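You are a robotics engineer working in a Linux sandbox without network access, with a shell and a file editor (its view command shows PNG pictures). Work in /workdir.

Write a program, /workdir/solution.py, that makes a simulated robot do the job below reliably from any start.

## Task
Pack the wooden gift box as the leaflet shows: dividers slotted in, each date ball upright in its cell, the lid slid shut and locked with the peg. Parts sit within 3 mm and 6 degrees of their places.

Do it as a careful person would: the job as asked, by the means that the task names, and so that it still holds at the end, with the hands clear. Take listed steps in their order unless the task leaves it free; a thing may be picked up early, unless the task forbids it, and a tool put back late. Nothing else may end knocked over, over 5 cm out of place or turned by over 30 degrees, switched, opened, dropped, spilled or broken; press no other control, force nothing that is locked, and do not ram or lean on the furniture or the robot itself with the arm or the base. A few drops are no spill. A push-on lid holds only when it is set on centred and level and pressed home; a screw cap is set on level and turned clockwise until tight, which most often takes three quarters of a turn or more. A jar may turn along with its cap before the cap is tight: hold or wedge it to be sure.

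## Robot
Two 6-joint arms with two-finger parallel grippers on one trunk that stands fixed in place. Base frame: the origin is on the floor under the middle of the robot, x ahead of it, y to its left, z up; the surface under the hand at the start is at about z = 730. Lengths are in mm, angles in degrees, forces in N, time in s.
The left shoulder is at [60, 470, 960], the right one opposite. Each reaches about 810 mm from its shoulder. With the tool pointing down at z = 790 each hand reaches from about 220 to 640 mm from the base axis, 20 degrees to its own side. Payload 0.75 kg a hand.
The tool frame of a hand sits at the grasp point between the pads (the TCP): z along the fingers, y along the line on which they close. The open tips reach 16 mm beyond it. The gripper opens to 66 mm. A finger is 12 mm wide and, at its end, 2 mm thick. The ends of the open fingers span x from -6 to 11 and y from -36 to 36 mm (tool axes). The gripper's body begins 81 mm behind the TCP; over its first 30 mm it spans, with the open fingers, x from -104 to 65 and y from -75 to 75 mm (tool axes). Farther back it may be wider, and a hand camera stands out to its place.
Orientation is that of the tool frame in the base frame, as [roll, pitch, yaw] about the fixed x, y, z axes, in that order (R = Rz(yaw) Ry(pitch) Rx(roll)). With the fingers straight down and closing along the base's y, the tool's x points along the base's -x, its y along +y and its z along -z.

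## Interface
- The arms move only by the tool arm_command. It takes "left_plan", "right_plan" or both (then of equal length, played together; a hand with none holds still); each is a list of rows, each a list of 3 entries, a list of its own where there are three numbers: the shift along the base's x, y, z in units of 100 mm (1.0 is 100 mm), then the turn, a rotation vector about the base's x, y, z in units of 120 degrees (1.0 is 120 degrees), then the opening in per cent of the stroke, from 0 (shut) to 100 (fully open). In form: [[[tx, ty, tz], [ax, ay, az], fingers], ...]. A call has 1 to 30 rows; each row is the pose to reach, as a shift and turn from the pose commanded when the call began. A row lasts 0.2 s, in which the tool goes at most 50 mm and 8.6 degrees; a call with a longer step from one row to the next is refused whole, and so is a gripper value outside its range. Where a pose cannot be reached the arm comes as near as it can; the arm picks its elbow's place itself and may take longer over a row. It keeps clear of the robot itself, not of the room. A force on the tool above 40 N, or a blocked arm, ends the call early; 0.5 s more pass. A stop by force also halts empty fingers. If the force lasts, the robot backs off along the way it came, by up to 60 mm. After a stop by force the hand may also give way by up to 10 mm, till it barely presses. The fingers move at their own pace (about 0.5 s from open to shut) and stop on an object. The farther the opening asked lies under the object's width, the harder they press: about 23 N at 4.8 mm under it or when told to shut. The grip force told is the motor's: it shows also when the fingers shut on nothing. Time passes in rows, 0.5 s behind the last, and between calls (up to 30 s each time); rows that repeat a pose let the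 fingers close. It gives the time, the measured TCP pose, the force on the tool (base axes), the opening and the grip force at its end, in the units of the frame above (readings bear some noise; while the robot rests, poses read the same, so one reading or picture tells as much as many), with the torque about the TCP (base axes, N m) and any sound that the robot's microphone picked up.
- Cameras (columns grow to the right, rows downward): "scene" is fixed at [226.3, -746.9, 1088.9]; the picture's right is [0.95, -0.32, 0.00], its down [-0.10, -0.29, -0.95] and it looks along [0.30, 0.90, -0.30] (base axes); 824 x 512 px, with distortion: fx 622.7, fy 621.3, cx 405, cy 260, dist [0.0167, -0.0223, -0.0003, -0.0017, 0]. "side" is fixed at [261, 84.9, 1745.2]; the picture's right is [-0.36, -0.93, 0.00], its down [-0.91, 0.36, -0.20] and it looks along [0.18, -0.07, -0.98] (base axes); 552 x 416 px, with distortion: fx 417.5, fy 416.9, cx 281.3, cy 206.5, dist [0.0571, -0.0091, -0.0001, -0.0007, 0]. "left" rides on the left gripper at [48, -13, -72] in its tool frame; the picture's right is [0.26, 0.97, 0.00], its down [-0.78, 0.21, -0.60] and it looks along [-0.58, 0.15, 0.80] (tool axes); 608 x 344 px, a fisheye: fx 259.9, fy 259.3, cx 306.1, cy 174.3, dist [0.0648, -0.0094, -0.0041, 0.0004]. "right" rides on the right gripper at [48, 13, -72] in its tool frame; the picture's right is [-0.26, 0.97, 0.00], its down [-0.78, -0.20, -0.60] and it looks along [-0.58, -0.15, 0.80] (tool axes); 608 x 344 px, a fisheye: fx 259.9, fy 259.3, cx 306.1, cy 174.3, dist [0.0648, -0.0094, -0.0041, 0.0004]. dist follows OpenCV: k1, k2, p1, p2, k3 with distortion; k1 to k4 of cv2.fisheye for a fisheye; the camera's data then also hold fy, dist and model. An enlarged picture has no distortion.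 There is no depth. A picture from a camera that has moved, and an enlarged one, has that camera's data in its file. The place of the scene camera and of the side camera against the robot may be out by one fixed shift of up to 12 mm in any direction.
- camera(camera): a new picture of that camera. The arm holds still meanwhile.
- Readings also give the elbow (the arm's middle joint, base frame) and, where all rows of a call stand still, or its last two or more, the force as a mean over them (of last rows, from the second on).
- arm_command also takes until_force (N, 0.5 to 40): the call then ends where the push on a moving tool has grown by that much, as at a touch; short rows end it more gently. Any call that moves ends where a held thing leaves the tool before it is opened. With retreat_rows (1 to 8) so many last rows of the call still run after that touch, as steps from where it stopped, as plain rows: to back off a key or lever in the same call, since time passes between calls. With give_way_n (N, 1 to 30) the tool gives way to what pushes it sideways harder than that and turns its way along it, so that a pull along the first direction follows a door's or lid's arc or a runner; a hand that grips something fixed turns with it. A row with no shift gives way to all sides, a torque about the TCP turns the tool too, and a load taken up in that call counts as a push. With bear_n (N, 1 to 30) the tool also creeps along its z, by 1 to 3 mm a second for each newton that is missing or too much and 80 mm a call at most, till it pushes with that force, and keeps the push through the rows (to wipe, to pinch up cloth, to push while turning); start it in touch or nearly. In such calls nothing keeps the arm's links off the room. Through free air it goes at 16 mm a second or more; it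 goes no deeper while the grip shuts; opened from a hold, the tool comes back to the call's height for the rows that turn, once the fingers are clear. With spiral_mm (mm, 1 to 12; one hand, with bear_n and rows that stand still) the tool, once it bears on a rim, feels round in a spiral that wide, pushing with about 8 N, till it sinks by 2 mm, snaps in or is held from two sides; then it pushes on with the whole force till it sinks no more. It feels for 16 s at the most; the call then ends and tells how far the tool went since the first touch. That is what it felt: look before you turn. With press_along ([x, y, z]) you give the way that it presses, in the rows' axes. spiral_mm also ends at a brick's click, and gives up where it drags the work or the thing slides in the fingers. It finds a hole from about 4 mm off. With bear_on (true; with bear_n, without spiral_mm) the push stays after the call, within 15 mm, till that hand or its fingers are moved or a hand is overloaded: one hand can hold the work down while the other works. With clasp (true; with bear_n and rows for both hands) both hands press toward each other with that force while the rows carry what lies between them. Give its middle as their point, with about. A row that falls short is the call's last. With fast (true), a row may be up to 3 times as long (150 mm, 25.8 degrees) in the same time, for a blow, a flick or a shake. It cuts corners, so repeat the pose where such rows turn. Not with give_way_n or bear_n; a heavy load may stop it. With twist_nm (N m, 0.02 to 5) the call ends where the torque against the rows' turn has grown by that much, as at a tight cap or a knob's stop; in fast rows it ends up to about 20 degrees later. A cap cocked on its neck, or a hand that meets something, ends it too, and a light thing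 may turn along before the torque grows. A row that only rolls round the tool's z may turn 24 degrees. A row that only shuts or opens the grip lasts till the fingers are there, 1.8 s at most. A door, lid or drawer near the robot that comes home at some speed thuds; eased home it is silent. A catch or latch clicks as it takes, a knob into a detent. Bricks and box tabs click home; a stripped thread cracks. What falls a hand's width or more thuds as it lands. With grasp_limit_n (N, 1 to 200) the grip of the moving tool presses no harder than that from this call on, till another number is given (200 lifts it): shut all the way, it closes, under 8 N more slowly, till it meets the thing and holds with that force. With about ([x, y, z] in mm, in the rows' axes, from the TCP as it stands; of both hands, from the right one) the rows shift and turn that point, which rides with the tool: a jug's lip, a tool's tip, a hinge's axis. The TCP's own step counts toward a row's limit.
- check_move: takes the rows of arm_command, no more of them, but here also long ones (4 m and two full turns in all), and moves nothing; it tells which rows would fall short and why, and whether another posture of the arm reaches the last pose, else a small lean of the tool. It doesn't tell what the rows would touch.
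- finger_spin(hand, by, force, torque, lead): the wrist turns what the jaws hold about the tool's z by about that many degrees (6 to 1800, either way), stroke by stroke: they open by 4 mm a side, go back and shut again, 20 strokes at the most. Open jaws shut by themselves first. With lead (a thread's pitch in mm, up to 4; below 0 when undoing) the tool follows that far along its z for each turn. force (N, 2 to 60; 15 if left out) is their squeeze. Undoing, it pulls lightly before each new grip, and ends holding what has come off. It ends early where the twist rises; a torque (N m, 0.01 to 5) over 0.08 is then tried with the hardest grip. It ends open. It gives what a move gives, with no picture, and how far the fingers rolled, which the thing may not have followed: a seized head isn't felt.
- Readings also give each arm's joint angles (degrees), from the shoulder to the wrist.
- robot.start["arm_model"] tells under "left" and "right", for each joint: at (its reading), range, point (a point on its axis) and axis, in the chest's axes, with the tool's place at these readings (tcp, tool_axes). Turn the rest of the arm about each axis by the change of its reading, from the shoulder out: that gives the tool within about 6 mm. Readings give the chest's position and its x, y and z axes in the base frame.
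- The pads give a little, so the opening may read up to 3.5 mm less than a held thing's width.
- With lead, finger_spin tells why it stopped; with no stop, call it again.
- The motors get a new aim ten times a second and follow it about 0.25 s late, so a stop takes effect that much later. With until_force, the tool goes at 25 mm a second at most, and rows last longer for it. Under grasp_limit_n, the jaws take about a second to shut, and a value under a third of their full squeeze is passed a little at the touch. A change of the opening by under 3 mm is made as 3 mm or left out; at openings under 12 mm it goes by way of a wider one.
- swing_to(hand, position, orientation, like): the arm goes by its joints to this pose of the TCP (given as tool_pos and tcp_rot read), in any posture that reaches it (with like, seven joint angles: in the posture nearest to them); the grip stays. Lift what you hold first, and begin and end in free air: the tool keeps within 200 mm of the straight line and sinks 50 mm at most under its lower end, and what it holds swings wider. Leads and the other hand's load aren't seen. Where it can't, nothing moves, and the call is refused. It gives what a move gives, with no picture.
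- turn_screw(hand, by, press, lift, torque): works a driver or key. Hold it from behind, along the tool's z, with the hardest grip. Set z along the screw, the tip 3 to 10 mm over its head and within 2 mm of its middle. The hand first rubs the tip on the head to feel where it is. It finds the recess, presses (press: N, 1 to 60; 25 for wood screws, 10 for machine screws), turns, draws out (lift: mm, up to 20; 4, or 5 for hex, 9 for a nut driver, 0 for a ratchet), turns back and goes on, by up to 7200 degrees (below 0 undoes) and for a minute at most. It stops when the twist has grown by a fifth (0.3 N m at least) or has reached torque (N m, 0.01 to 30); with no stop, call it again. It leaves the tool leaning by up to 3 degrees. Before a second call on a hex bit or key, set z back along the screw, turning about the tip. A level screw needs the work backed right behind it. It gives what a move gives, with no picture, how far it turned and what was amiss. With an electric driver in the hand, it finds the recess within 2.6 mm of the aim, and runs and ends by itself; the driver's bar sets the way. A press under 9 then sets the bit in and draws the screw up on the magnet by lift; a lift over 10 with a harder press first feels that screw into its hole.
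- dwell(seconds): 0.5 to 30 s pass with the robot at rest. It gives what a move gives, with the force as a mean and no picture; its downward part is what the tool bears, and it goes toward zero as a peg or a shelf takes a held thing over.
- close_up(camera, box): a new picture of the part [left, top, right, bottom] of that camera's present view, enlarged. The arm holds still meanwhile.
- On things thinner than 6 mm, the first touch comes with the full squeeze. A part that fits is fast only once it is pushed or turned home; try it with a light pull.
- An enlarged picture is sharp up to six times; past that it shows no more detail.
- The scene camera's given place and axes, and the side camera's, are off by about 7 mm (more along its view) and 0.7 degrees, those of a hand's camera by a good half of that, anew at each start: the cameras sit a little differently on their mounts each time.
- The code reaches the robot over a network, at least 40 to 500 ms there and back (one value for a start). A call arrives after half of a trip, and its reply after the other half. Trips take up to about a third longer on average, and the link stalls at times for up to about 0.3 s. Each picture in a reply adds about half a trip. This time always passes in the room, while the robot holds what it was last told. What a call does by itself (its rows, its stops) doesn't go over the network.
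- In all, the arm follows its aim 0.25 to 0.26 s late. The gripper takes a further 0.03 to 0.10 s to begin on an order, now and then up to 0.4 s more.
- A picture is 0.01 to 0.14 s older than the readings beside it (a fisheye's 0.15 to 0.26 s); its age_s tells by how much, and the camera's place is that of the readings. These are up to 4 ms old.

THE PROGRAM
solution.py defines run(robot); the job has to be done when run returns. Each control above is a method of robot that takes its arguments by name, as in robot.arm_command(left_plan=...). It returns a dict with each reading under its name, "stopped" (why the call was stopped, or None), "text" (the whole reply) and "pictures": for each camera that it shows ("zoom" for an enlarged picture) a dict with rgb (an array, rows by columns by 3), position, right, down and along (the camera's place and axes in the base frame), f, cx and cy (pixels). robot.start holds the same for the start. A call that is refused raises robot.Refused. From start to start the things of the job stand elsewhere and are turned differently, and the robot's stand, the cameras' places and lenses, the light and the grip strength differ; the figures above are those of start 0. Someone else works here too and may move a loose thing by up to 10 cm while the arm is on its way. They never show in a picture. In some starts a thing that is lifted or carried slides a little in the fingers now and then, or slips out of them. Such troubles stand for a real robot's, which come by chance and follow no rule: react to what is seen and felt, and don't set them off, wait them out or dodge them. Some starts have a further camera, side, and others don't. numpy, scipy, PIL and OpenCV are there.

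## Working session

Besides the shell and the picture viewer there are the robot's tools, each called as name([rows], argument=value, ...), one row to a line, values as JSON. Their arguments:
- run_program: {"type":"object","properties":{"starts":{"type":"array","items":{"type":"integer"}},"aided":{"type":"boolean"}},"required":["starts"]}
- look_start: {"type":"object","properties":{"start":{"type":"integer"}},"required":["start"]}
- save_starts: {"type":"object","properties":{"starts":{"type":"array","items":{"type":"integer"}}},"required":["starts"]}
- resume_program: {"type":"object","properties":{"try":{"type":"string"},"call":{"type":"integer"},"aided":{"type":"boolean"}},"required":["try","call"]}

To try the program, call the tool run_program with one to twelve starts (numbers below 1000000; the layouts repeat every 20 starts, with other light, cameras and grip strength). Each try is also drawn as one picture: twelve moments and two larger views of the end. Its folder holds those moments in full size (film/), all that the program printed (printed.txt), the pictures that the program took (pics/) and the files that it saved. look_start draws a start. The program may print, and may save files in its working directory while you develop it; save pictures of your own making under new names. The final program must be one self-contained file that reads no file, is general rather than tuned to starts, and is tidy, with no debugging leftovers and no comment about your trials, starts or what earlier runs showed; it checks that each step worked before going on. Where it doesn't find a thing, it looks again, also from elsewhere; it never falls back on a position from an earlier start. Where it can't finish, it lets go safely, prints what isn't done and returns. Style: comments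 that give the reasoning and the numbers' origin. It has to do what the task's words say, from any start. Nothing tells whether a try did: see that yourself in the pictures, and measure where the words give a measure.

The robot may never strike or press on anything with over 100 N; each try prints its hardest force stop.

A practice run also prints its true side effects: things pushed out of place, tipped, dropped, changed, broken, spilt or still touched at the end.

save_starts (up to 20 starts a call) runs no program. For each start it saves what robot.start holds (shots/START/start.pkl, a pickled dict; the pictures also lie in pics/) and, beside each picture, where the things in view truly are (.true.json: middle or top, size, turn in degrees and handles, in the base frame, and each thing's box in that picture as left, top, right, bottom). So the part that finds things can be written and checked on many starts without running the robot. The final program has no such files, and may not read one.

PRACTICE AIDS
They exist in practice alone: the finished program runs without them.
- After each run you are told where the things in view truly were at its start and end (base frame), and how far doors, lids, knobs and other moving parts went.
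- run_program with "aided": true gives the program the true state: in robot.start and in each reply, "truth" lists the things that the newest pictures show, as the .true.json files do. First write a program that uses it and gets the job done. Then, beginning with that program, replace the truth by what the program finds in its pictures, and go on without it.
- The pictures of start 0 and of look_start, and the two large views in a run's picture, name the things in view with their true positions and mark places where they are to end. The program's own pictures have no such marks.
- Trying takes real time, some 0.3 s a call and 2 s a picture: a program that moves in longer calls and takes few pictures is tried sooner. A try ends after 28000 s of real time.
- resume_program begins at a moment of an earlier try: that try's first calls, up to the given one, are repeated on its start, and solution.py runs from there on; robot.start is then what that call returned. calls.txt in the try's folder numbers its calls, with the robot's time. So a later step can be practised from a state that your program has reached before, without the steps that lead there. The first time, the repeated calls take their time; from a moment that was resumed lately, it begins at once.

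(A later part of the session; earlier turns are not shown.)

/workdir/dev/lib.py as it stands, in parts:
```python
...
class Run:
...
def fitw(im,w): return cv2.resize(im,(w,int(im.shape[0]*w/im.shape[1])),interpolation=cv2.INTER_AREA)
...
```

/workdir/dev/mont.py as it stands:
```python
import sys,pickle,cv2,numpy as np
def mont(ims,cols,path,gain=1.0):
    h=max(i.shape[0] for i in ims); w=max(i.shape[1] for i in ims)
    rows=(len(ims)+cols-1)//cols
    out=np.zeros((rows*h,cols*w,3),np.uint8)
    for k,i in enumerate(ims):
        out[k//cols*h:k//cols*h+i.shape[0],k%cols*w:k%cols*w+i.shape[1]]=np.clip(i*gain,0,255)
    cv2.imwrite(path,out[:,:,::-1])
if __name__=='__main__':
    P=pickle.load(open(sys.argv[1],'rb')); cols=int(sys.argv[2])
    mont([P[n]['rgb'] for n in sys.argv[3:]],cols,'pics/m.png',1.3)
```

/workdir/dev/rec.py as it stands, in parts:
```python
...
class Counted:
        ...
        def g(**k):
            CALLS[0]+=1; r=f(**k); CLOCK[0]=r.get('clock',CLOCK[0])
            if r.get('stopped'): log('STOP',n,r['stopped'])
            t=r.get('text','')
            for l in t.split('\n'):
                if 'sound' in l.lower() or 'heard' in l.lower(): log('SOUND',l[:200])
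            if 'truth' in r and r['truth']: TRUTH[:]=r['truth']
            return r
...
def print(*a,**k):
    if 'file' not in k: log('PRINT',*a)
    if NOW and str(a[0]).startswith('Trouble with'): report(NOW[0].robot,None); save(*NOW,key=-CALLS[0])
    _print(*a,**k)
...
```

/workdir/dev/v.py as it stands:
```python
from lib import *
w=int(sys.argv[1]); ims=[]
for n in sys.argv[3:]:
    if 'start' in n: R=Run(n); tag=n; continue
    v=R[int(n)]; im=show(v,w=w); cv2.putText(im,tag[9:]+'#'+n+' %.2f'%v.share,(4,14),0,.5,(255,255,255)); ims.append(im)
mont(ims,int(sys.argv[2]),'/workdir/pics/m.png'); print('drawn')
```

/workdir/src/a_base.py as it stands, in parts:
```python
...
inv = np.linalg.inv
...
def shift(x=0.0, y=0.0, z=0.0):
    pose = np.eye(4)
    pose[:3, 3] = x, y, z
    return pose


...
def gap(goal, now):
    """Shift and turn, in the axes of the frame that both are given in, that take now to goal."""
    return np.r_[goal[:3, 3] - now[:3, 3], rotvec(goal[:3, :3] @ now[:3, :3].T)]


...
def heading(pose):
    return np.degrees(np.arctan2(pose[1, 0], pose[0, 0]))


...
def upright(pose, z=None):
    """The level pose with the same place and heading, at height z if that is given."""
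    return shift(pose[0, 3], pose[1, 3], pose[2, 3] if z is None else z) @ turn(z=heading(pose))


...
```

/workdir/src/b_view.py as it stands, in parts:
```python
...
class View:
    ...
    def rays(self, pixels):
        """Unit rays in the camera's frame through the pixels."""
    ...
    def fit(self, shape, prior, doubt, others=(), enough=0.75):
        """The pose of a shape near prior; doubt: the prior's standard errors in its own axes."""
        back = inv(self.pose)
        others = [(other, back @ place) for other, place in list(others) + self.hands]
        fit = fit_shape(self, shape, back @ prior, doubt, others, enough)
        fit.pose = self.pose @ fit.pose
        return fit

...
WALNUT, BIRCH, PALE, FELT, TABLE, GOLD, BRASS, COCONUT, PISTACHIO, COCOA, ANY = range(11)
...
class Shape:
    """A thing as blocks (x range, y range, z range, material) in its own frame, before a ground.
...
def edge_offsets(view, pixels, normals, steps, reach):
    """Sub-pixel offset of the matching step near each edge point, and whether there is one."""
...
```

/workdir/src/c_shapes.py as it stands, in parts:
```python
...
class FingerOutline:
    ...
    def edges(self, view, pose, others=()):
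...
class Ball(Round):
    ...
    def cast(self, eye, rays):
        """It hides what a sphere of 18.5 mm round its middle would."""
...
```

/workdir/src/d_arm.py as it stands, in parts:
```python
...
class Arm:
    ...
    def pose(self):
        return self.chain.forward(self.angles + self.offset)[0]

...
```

```bash
cd /workdir && awk '/STEP 4/,/PRINT/' runs/028_start25/log.txt | cut -c1-170 | head -120
```

```text
96 STEP 4 a short divider t=148
97   move l move<search [370. 330. 910.] by 241.1 miss [-0.7 -0.6  3.2] F [-3.2  1.3 -0.7]
98 #57 fit_divider<find_dividers short_divider 0.99 234 [ 0.   0.3  0.4  0.  -0.   0.5] @ [356.7 303.  740.4]
98 #58 fit_divider<find_dividers short_divider 0.99 233 [-0.4 -0.   2.   0.  -0.   0. ] @ [356.7 301.6 742.4]
98 #59 fit_divider<find_dividers short_divider 0.87 174 [ 0.   0.5 -0.2  0.8  0.   0.5] @ [388.5 300.  739.8]
98 #60 fit_divider<find_dividers short_divider 0.93 189 [ 0.3 -0.1 -1.   0.1 -0.  -0. ] @ [388.6 302.3 738.8]
98 #61 fit_divider<find_dividers short_divider 0.26 41 [-0.   2.2 -0.1 -0.1  0.   0.4] @ [488.8 292.  739.9]
98 #62 fit_divider<find_dividers short_divider 0.30 49 [-0.1  0.  -0.   0.1 -0.  -0. ] @ [488.7 302.9 739.8]
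99   move l move<find [356.2 356.6 865. ] by 56.8 miss [1.2 0.2 3.9] F [-0.1  0.6  0.5]
100 #63 fit_divider<find short_divider 0.96 129 [ 0.   0.6 -0.1 -0.4  0.   0.1] @ [356.1 301.6 742.2]
100 #64 fit_divider<find short_divider 0.99 132 [ 0.9 -0.  -0.7 -0.  -0.  -0. ] @ [356.1 304.5 741.5]
101   move l move<take [355.8 334.5 811. ] by 62.1 miss [ 0.3 -0.4 -0.5] F [-1.6  1.2 -2.2]
102 #65 take<take_divider short_divider 0.96 127 [ 0.5  0.3  0.8 -0.1  0.2 -0.1] @ [355.8 304.9 740.8]
103   move l move<take [355.5 335.  766.7] by 43.7 miss [-0.3  0.2 -1.1] F [-1.9  1.1 -3.9]
104   move l move<settle [355.5 335.  766.7] by 1.2 miss [ 0.2  0.7 -0.9] F [ 1.3 -0.2 -2.3]
105 #66 take<take_divider short_divider 0.94 181 [ 0.1  0.5  0.2  0.1 -0.   0. ] @ [355.3 305.  741. ]
106 grip left 0 -> 2.2 32.9
107   move l move<rise [355.9 335.8 815.9] by 50.0 miss [ 1.2 -0.9  2.5] F [ 0.5 -0.1 -2. ]
108 #67 take_divider<add_divider short_divider 0.87 40 [ 0.  -0.8  0.1  0.4 -0.1  0. ] @ [357.4 304.  793.7]
109   move l move<rise [357.1 334.9 838.4] by 20.0 miss [ 0.7 -0.1  0.1] F [ 3.2 -0.6 -1.5]
110   move l move<carry [347.7 -11.5 823.8] by 346.7 miss [-0.9 -0.7 -0.6] F [-5.   7.8  0.8]
111 #68 measure<drop_divider box 0.74 216 [ 0.2 -2.1 -1.  -0.1 -0.3  0. ] @ [375.1  28.8 729.8]
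111 #69 measure<drop_divider short_divider 0.93 39 [ 0.1  0.  -0.1 -0.   0.  -0. ] @ [374.1   1.  798.1]
112   move l move<settle [347.6 -14.  818.6] by 5.0 miss [-0.8  0.9 -2. ] F [-0.7  1.3  0.3]
113   move l move<carry [347.7 -14.  790.6] by 26.0 miss [-1.8  2.2 -2.7] F [-0.4  2.   0.2]
114   move l settle<drop_divider [347.7 -14.  787.9] by 2.8 miss [-0.7  0.2 -0.5] F [ 1.8 -4.2 -0.3]
115   move l settle<drop_divider [347.7 -14.  787.4] by 0.7 miss [-0.   0.6 -0.2] F [ 1.9 -4.7  0.7]
116   move l settle<drop_divider [347.7 -14.  787.2] by 0.6 miss [0.1 0.5 0. ] F [ 3.9 -3.3  1.4]
117 #70 measure<drop_divider box 0.74 172 [-0.5  0.5  0.1  0.   0.4 -0.1] @ [374.6  29.3 729.9]
117 #71 measure<drop_divider short_divider 0.93 41 [-0.  -0.1 -0.1 -0.1  0.1  0. ] @ [375.5  -0.2 762.3]
118   move l move<drop_divider [345.1  -0.8 787.6] by 13.0 miss [ 2.1  0.4 -1.8] F [  9.6 -15.2   2.4]
119 #72 measure<drop_divider box 0.17 17 [ 3.9  0.  -0.2 -0.   0.1 -1.4] @ [378.6  29.4 729.6]
119 #73 measure<drop_divider box 0.72 64 [ 4.8 -2.3  4.6  0.2  0.4 -5.4] @ [379.5  27.  734.5]
119 #74 measure<drop_divider short_divider 0.98 40 [-0.9  0.1 -0.1 -0.1  0.1  0.3] @ [378.6   0.5 760.5]
120   move l move<settle [346.1   0.2 791.7] by 6.0 miss [-0.   1.6 -4.4] F [-1.7  4.4 -1.7]
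121 #75 measure<drop_divider box 0.52 48 [ 0.9 -0.2  1.7 -0.1  0.2  0.1] @ [380.3  26.7 736.1]
121 #76 measure<drop_divider box 0.52 49 [ 1.  -0.1  1.8 -0.1 -0.1  0.1] @ [380.4  26.8 736.2]
121 #77 measure<drop_divider short_divider 0.95 36 [-0.  -0.  -0.1 -0.1  0.1  0.1] @ [376.3  -0.5 761.9]
122   move l move<settle [347.6  -0.2 793.3] by 6.5 miss [-0.9  1.3 -6.3] F [ 0.7 -1.1 -4.4]
123 #78 measure<drop_divider box 0.56 51 [ 0.2 -0.2  0.1 -0.2  0.1 -0. ] @ [380.5  26.5 736.2]
123 #79 measure<drop_divider box 0.57 52 [ 0.2 -0.2  0.1 -0.2  0.1 -0. ] @ [380.5  26.5 736.2]
123 #80 measure<drop_divider short_divider 0.97 38 [-0.  -0.  -0.1 -0.1  0.1  0. ] @ [377.1  -1.1 761.7]
124   move l move<settle [347.7  -0.3 793.5] by 6.7 miss [-1.4  0.3 -4.5] F [ 0.   0.2 -3.7]
125 #81 measure<drop_divider box 0.61 54 [-0.3  0.2 -0.3 -0.1  0.1  0. ] @ [380.2  26.8 736. ]
125 #82 measure<drop_divider box 0.61 54 [-0.3  0.3 -0.3 -0.1  0.1  0. ] @ [380.2  26.8 735.9]
125 #83 measure<drop_divider short_divider 0.95 38 [-0.  -0.  -0.1 -0.1  0.1  0. ] @ [376.6  -2.4 763.6]
126   move l move<settle [347.4  -0.2 793.1] by 4.3 miss [-0.8  0.  -0.8] F [ 1.9 -2.  -4.2]
127 #84 measure<drop_divider box 0.62 60 [ 0.6  0.2  0.2 -0.2 -0.2 -0. ] @ [380.8  26.9 736.2]
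127 #85 measure<drop_divider box 0.74 87 [ 1.4 -0.4 -1.6  0.5  1.5 -0.1] @ [381.6  26.3 734.4]
127 #86 measure<drop_divider short_divider 0.86 37 [-0.  -0.  -0.1 -0.1  0.1  0. ] @ [377.   -2.6 767.1]
128   move l move<settle [350.1  -1.3 791.9] by 3.7 miss [-3.1 -2.6  3.3] F [ 3.1 -5.2  0.7]
129 #87 measure<drop_divider box 0.65 77 [1.2 0.5 0.1 0.2 0.7 0.2] @ [382.8  26.7 734.5]
129 #88 measure<drop_divider box 0.68 71 [ 1.3  6.7 -3.6 -0.7 -0.5  0.3] @ [383.4  32.9 730.7]
129 #89 measure<drop_divider short_divider 0.88 36 [-0.  -0.  -0.1 -0.1  0.1  0.1] @ [376.8  -6.4 769.3]
130   move l move<settle [350.6  -0.6 791.8] by 5.9 miss [-1.9 -1.7 -1.7] F [ 3.1 -5.6 -3.3]
131 #90 measure<drop_divider box 0.64 60 [-0.4 -0.4  1.  -0.   0.1  0.4] @ [382.4  26.4 735.5]
131 #91 measure<drop_divider box 0.64 61 [-0.4 -0.3  1.  -0.   0.   0.4] @ [382.4  26.4 735.5]
131 #92 measure<drop_divider short_divider 0.95 37 [-0.  -0.  -0.1 -0.1  0.1  0. ] @ [378.9  -4.5 764.6]
132   move l move<settle [349.7  -0.9 792.5] by 3.0 miss [-0.8  0.2 -2.1] F [  7.3 -13.6  -2.6]
133 grip left 12 -> 12.0 0.1
134 grip left 0 -> 1.7 33.3
135   move l move<rise [351.1   0.4 793.1] by 2.0 miss [ 0.5 -0.2  1.1] F [ 2.  -4.1 -2.6]
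136 #93 measure<drop_divider box 0.62 68 [ 0.3  0.1  0.6 -0.2  0.1  0.2] @ [382.7  26.5 736. ]
136 #94 measure<drop_divider box 0.62 68 [ 0.4  0.2  0.6 -0.2  0.1  0.2] @ [382.7  26.6 736.1]
136 #95 measure<drop_divider short_divider 0.96 43 [-0.5  0.3 -0.4 -0.3  0.3  0.2] @ [382.6  -2.3 768.8]
137   move l settle<drop_divider [349.8  -0.2 794.3] by 1.8 miss [ 1.8  0.6 -0. ] F [ 5.9 -8.9 -3.2]
138 #96 measure<drop_divider box 0.60 65 [-0.   0.2 -0.1 -0.2  0.   0. ] @ [382.7  26.7 736. ]
138 #97 measure<drop_divider box 0.59 64 [-0.1  0.2 -0.  -0.3  0.1  0. ] @ [382.6  26.7 736. ]
138 #98 measure<drop_divider short_divider 0.93 42 [-0.6  0.3 -0.4 -0.4  0.3  0.2] @ [382.5  -2.1 768.7]
139   move l settle<drop_divider [349.7   0.  794.2] by 1.9 miss [1.2 0.2 0.2] F [ 6.6 -8.4 -2.5]
140 #99 measure<drop_divider box 0.58 66 [ 0.2 -0.2 -0.   0.   0.1 -0. ] @ [382.8  26.5 735.9]
140 #100 measure<drop_divider box 0.58 66 [ 0.2 -0.2 -0.   0.   0.1 -0. ] @ [382.8  26.5 735.9]
140 #101 measure<drop_divider short_divider 0.87 39 [-0.   0.3 -0.4 -0.3  0.3  0.2] @ [381.2  -2.2 768.8]
141   move l settle<drop_divider [350.4  -0.5 794.4] by 0.9 miss [0.9 1.2 0.3] F [ 3.4 -5.3 -2.6]
142 #102 measure<drop_divider box 0.59 65 [-0.1  0.   0.2 -0.1  0.2 -0. ] @ [382.7  26.5 736.2]
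142 #103 measure<drop_divider box 0.59 65 [-0.1  0.1  0.3 -0.2  0.1 -0. ] @ [382.8  26.5 736.2]
142 #104 measure<drop_divider short_divider 0.91 39 [-0.   0.3 -0.4 -0.3  0.3  0.2] @ [381.7  -1.6 769.1]
143   move l settle<drop_divider [350.4  -0.2 794.7] by 1.3 miss [ 0.3  0.9 -0.7] F [ 10.4 -15.7  -3.3]
144 #105 measure<drop_divider box 0.63 70 [ 0.2  0.2  0.1 -0.3 -0.2  0. ] @ [382.9  26.7 736.3]
144 #106 measure<drop_divider box 0.62 69 [ 0.2  0.2  0.2 -0.3 -0.2  0. ] @ [382.9  26.7 736.3]
144 #107 measure<drop_divider short_divider 0.84 38 [-0.   0.3 -0.4 -0.3  0.3  0.2] @ [381.1  -1.8 768.4]
145   move l settle<drop_divider [350.3   0.2 794. ] by 0.6 miss [ 0.5  0.4 -0.1] F [  9.4 -16.1  -0.7]
146 #108 measure<drop_divider box 0.58 64 [-0.1 -0.1 -0.1 -0.3  0.   0.1] @ [382.8  26.7 736.2]
146 #109 measure<drop_divider box 0.58 64 [-0.1 -0.1 -0.1 -0.3  0.   0.1] @ [382.8  26.7 736.2]
146 #110 measure<drop_divider short_divider 0.87 39 [-0.   0.3 -0.4 -0.3  0.3  0.2] @ [381.2  -2.  768.4]
147   move l settle<drop_divider [350.5   0.1 794. ] by 0.6 miss [0.4 0.5 0.2] F [ 1.2 -0.8 -2.8]
148 #111 measure<drop_divider box 0.60 65 [-0.1  0.   0.  -0.3  0.2 -0. ] @ [382.8  26.7 736.3]
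148 #112 measure<drop_divider box 0.60 65 [-0.1  0.   0.  -0.3  0.2 -0. ] @ [382.8  26.7 736.3]
148 #113 measure<drop_divider short_divider 0.87 39 [-0.   0.3 -0.4 -0.3  0.3  0.2] @ [381.1  -2.  768.5]
149   move l settle<drop_divider [350.5   0.1 794.1] by 0.6 miss [ 0.5  0.4 -0.4] F [  9.8 -15.9  -3. ]
150 grip left 12 -> 11.8 0.1
151 grip left 0 -> 1.7 32.8
152   move l move<rise [350.9   0.8 796.1] by 2.0 miss [-0.1  1.1  2.3] F [-1.5  0.7 -2.7]
153 #114 measure<drop_divider box 0.58 68 [-0.2  0.6  0.2 -0.1 -0.  -0. ] @ [382.6  27.3 736.5]
153 #115 measure<drop_divider box 0.59 68 [-0.3  0.7  0.3 -0.2  0.  -0. ] @ [382.6  27.4 736.5]
153 #116 measure<drop_divider short_divider 0.87 39 [-0.   0.7 -0.4 -0.3  0.3  0.3] @ [381.   -0.9 772.6]
154   move l move<settle [350.1   0.9 794. ] by 4.6 miss [0.5 1.8 0.2] F [-0.9  1.  -2.5]
155 #117 measure<drop_divider box 0.59 63 [ 0.4 -1.   0.1 -0.   0.1 -0. ] @ [382.9  26.3 736.6]
155 #118 measure<drop_divider box 0.58 63 [ 0.4 -1.   0.1  0.1  0.1 -0. ] @ [382.9  26.2 736.5]
155 #119 measure<drop_divider short_divider 0.50 21 [-0.  -0.1 -0.2 -0.2  0.1 -0. ] @ [381.   -0.  768.5]
155 #120 measure<drop_divider short_divider 0.98 40 [-1.6 -0.3 -0.8 -0.9  0.5 -0.2] @ [382.6   0.  767.9]
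156   move l settle<drop_divider [349.1  -0.  794.2] by 3.0 miss [1.4 0.6 0.3] F [  9.5 -13.8  -1.9]
157 #121 measure<drop_divider box 0.58 63 [-0.4  0.2 -0.1 -0.   0.  -0. ] @ [382.5  26.5 736.5]
157 #122 measure<drop_divider box 0.59 64 [-0.4  0.2 -0.1 -0.   0.  -0. ] @ [382.5  26.5 736.4]
157 #123 measure<drop_divider short_divider 0.98 40 [-0.   0.  -0.1 -0.1  0.1  0. ] @ [382.3  -2.5 767.9]
158   move l settle<drop_divider [348.7   0.2 794.5] by 1.9 miss [1.5 0.1 0.2] F [ 2.6 -3.2 -2.2]
159 #124 measure<drop_divider box 0.59 65 [-0.  -0.1 -0.  -0.   0.1 -0.1] @ [382.5  26.4 736.5]
159 #125 measure<drop_divider box 0.59 65 [-0.  -0.1 -0.  -0.   0.1 -0.1] @ [382.5  26.4 736.4]
159 #126 measure<drop_divider short_divider 0.98 42 [-0.1 -0.  -0.1 -0.1  0.1  0. ] @ [382.1  -2.8 768.1]
160 grip left 12 -> 11.8 0.1
161 grip left 0 -> 1.7 32.6
162   move l move<rise [350.    0.5 799.2] by 2.0 miss [-0.4  0.2 -1.3] F [-0.8  3.8 -3.4]
163 #127 measure<drop_divider box 0.57 65 [-0.3  1.3 -0.  -0.   0.1  0.1] @ [382.3  27.7 736.4]
163 #128 measure<drop_divider box 0.58 66 [-0.4  1.4 -0.1 -0.1  0.2  0.1] @ [382.2  27.8 736.4]
163 #129 measure<drop_divider short_divider 0.50 20 [-0.7  0.2  0.1  0.2 -0.1  0.1] @ [382.   -2.7 771.3]
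163 #130 measure<drop_divider short_divider 0.97 38 [-0.6  0.6  0.7  0.8 -0.6  0. ] @ [381.8  -3.  771.8]
164   move l move<settle [347.7   1.8 794.1] by 4.4 miss [1.8 0.2 1.9] F [-4.7  8.6 -1.7]
165 #131 measure<drop_divider box 0.54 56 [ 0.5 -0.9  0.2 -0.1  0.  -0.1] @ [382.7  26.8 736.6]
165 #132 measure<drop_divider box 0.70 87 [ 1.5 -1.2 -1.5  0.4  1.6 -0.2] @ [383.6  26.4 735. ]
165 #133 measure<drop_divider short_divider 0.95 39 [-0.8 -0.1 -0.1 -0.1  0.   0. ] @ [382.9  -1.5 770.3]
```

```bash
cd /workdir/dev && python3 v.py 480 3 028_start25 68 70 73 75 85 028_start24 363
```

```text
drawn
```

View /workdir/pics/m.png

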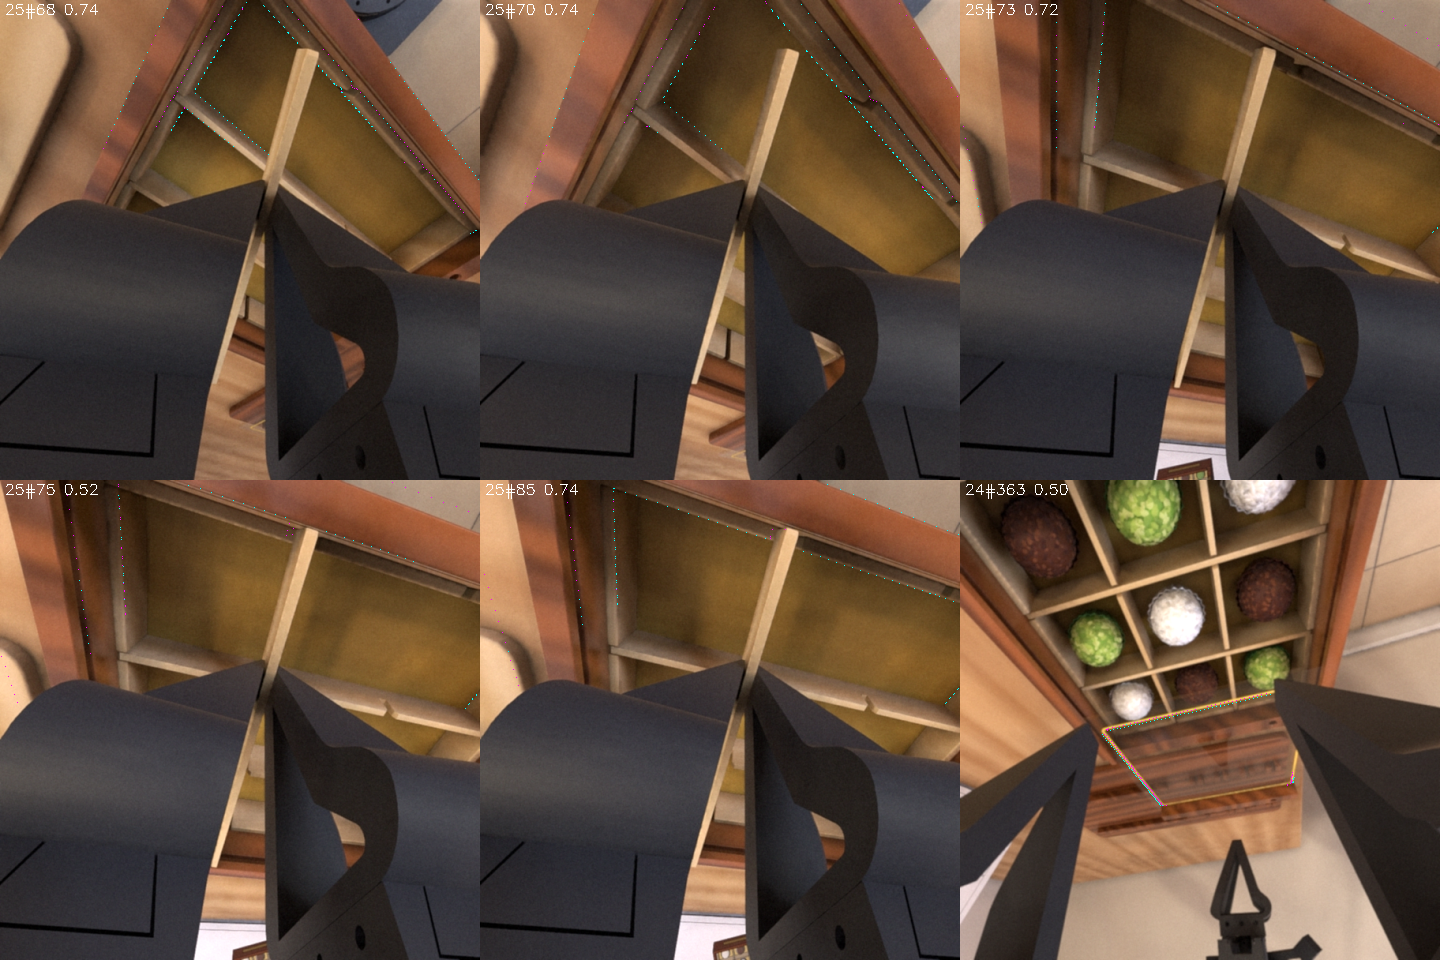

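```bash
cd /workdir/dev && cat > c1.py <<'E'
from lib import *
R=Run('028_start25'); ims=[]
for k in (73,):
    v=R[k]
    T=shift(z=-4.5)@v.fitted
    for hands in (v.hands,[]):
        v.hands=hands
        f=v.fit(v.shape,upright(v.fitted,730),[3,3,1,.5,.5,2],v.others); print(f.share,f.count,f.pose[:3,3],heading(f.pose),f.spread)
        im=np.ascontiguousarray(cv2.resize(np.clip(v.rgb*1.3,0,255).astype(np.uint8),(700,700)))
        b=inv(v.pose); P,px,n,st=v.shape.edges(v,b@f.pose,[(s,b@p) for s,p in v.others+v.hands]); off,found=edge_offsets(v,px,n,st,2)
        for u,ok in zip(px*700/v.width,found&(abs(off)<1)): cv2.circle(im,tuple(int(c) for c in u),2,(0,255,255) if ok else (255,0,255),-1)
        ims.append(im)
print(v.width,v.focal)
mont(ims,2,'/workdir/pics/m.png')
E
python3 c1.py
```

```text
0.58 58 [379.23  25.52 731.43] -4.704857081803747 [0.17 0.34 0.47 0.41 0.37 0.1 ]
0.5676567656765676 172 [381.94  25.18 730.33] -4.349698789570046 [0.06 0.11 0.11 0.14 0.1  0.07]
608 [331. 331.]
```

View /workdir/pics/m.png

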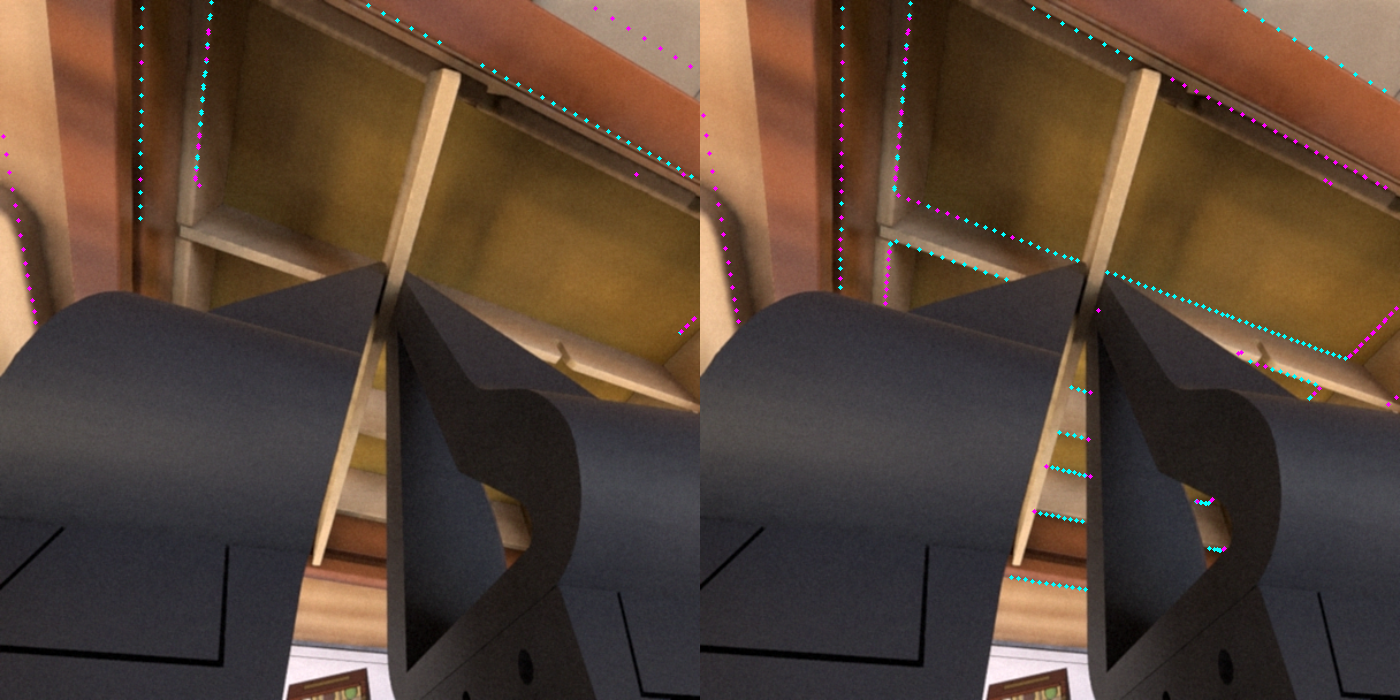

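```bash
cd /workdir/dev && cat > c2.py <<'E'
from lib import *
def hand2(opening):
    blocks = []
    for side in (-1, 1):
        for low, high in zip((11, 5, -2, -10, -20, -30), (17, 11, 5, -2, -10, -20)):
            back = 16 - low
            blocks.append(((-2 - 0.35 * back, 10.5 + 0.2 * back),
                           (side * (opening / 2 - 1), side * (opening / 2 + min(2 + 0.45 * back, 24))),
                           (low, high), ANY))
        blocks.append(((-25, 25), (side * (opening / 2 - 1), side * (opening / 2 + 24)), (-81, -30), ANY))
    return Shape("hand", blocks)
def mask(v,h,T):
    u=np.stack(np.meshgrid(np.arange(0,v.width,2),np.arange(0,v.height,2)),-1); r=v.rays(u.reshape(-1,2)); P=inv(v.pose)@T
    m,_=h.cast(inv(P)[:3,3],r@P[:3,:3]); return cv2.resize((m==ANY).reshape(u.shape[:2]).astype(np.uint8),(v.width,v.height),interpolation=0)
ims=[]
for name,by in (('028_start25','measure<drop'),('028_start22','measure<drop'),('028_start23','look<set_ball'),('028_start26','look<lock'),('028_start27','see_balls'),('028_start29','take<take_div')):
    R=Run(name); k=[i for i,d in enumerate(R.fits) if d['by'].startswith(by)][3]; v=R[k]
    h,T=v.hands[0]; op=2*(abs(h.high[0,1])+1) if h.high[0,1]<0 else 2*(1-h.high[0,1])
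    im=np.ascontiguousarray(np.clip(v.rgb*1.3,0,255).astype(np.uint8))
    for m,c in ((mask(v,h,T),(255,0,0)),(mask(v,hand2(op),T),(0,255,0)),(v.blind,(80,80,255))):
        cs,_=cv2.findContours(m,cv2.RETR_LIST,cv2.CHAIN_APPROX_NONE); cv2.drawContours(im,cs,-1,c,1)
    ims.append(fitw(im,480))
mont(ims,3,'/workdir/pics/m.png')
E
python3 c2.py
```

```text
Traceback (most recent call last):
  File "/workdir/dev/c2.py", line 17, in <module>
    R=Run(name); k=[i for i,d in enumerate(R.fits) if d['by'].startswith(by)][3]; v=R[k]
                   ~~~~~~~~~~~~~~~~~~~~~~~~~~~~~~~~~~~~~~~~~~~~~~~~~~~~~~~~~~^^^
IndexError: list index out of range
```

View /workdir/pics/m.png

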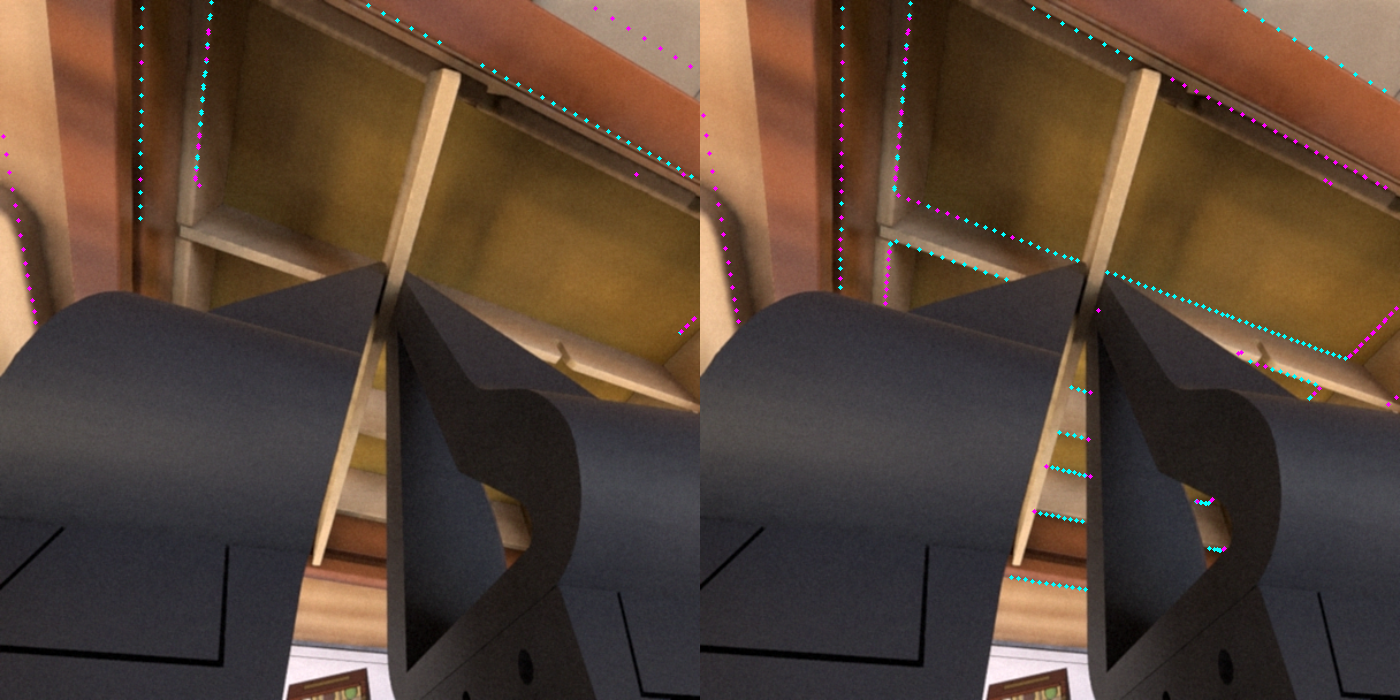

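```bash
cd /workdir/dev && sed -i 's/by)\]\[3\]/by)][-2]/' c2.py && python3 c2.py
```

```text
(no output)
```

View /workdir/pics/m.png

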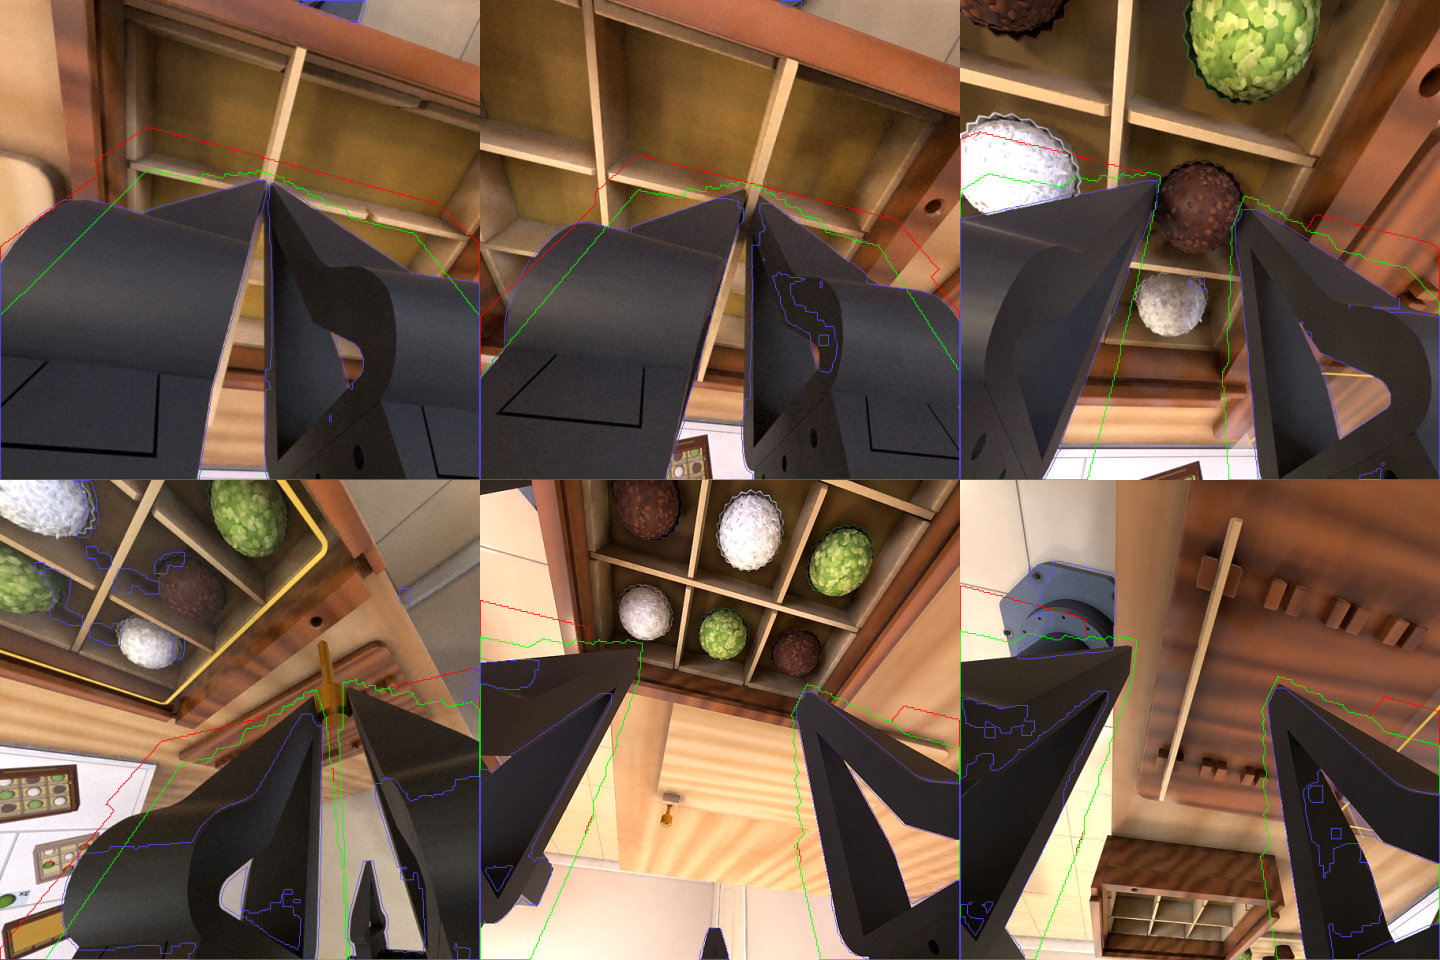

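```bash
cd /workdir/dev && cat > c3.py <<'E'
from lib import *
def hand2(opening):
    sections = [(10.3 + 0.2 * back, 2.3 + 0.45 * back, (16 - back - 2, 16 - back + 2)) for back in range(1, 32, 4)]
    sections += [(15.5, 24, (-30, -15)), (22, 24, (-81, -30))]
    return Shape("hand", [((-2 - 0.35 * min(16 - zs[0], 65), front), (side * (opening / 2 - 0.7), side * (opening / 2 + thick)), zs, ANY)
                          for side in (-1, 1) for front, thick, zs in sections])
def opening_of(h): return 2*(1-h.high[0,1])
if __name__=='__main__':
  for name in ('028_start25','028_start22','028_start24'):
    R=Run(name); rng=np.random.default_rng(0)
    for by,sh in (('measure<drop','box'),('measure<drop','short'),('measure<drop','long'),('look<set_ball','box'),('set_ball','c'),('look<lock','lid'),('measure<lock','peg')):
        ks=[i for i,d in enumerate(R.fits) if d['by'].startswith(by) and d['shape'][1]['name'].startswith(sh)]
        out=[]
        for k in rng.permutation(ks)[:7]:
            v=R[k]; h,T=v.hands[0]; v.hands=[(hand2(opening_of(h)),T)]
            f=v.fit(v.shape,v.prior,v.doubt,v.others); g=gap(f.pose,v.fitted); out.append(np.r_[v.share,f.share,R.fits[k]['count'],f.count,np.abs(g[[0,1,2,5]])])
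        if out: print(name[-2:],by,sh,np.mean(out,0),np.max(out,0)[4:])
E
python3 c3.py; sed -i 's/^def hand2/def hand_old/; s/^def mask/from c3 import hand2\ndef mask/' c2.py; python3 c2.py
```

```text
25 measure<drop box [  0.67   0.67 136.57 228.43   0.13   0.26   0.79   0.15] [0.26 0.8  1.65 0.26]
25 measure<drop short [ 0.94  0.95 39.43 48.14  0.03  0.08  0.02  0.06] [0.1  0.23 0.07 0.21]
25 measure<drop long [ 0.97  0.97 56.14 64.43  0.    0.01  0.03  0.  ] [0.01 0.03 0.15 0.01]
22 measure<drop box [  0.86   0.86 198.57 264.     0.04   0.52   0.19   0.02] [0.13 3.5  1.15 0.08]
22 measure<drop short [ 1.    1.   47.86 48.43  0.    0.    0.    0.  ] [0.   0.01 0.01 0.  ]
22 measure<drop long [ 0.98  0.98 75.   77.    0.    0.01  0.01  0.  ] [0.   0.01 0.03 0.  ]
22 look<set_ball box [  0.85   0.81 452.29 556.86   0.02   0.04   0.04   0.05] [0.03 0.09 0.09 0.12]
22 set_ball c [ 0.55  0.54 25.14 27.29  0.55  0.63  0.12  0.  ] [1.73 1.69 0.28 0.  ]
22 look<lock lid [  0.71   0.71 232.   232.     0.     0.     0.     0.  ] [0. 0. 0. 0.]
22 measure<lock peg [ 0.94  0.93 41.43 55.71  0.12  0.19  0.32  0.  ] [0.41 0.8  0.72 0.01]
24 measure<drop box [  0.89   0.91 209.29 295.43   0.06   0.04   0.09   0.04] [0.17 0.11 0.36 0.08]
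24 measure<drop short [ 1.    1.   47.71 49.86  0.    0.    0.    0.  ] [0.   0.01 0.01 0.01]
24 measure<drop long [ 0.98  0.98 67.14 71.71  0.    0.01  0.01  0.  ] [0.01 0.02 0.04 0.01]
24 look<set_ball box [  0.76   0.75 543.   621.86   0.23   0.13   0.21   0.03] [0.92 0.63 1.01 0.09]
24 set_ball c [ 0.66  0.67 34.57 36.14  0.04  0.06  0.05  0.  ] [0.09 0.23 0.17 0.  ]
```

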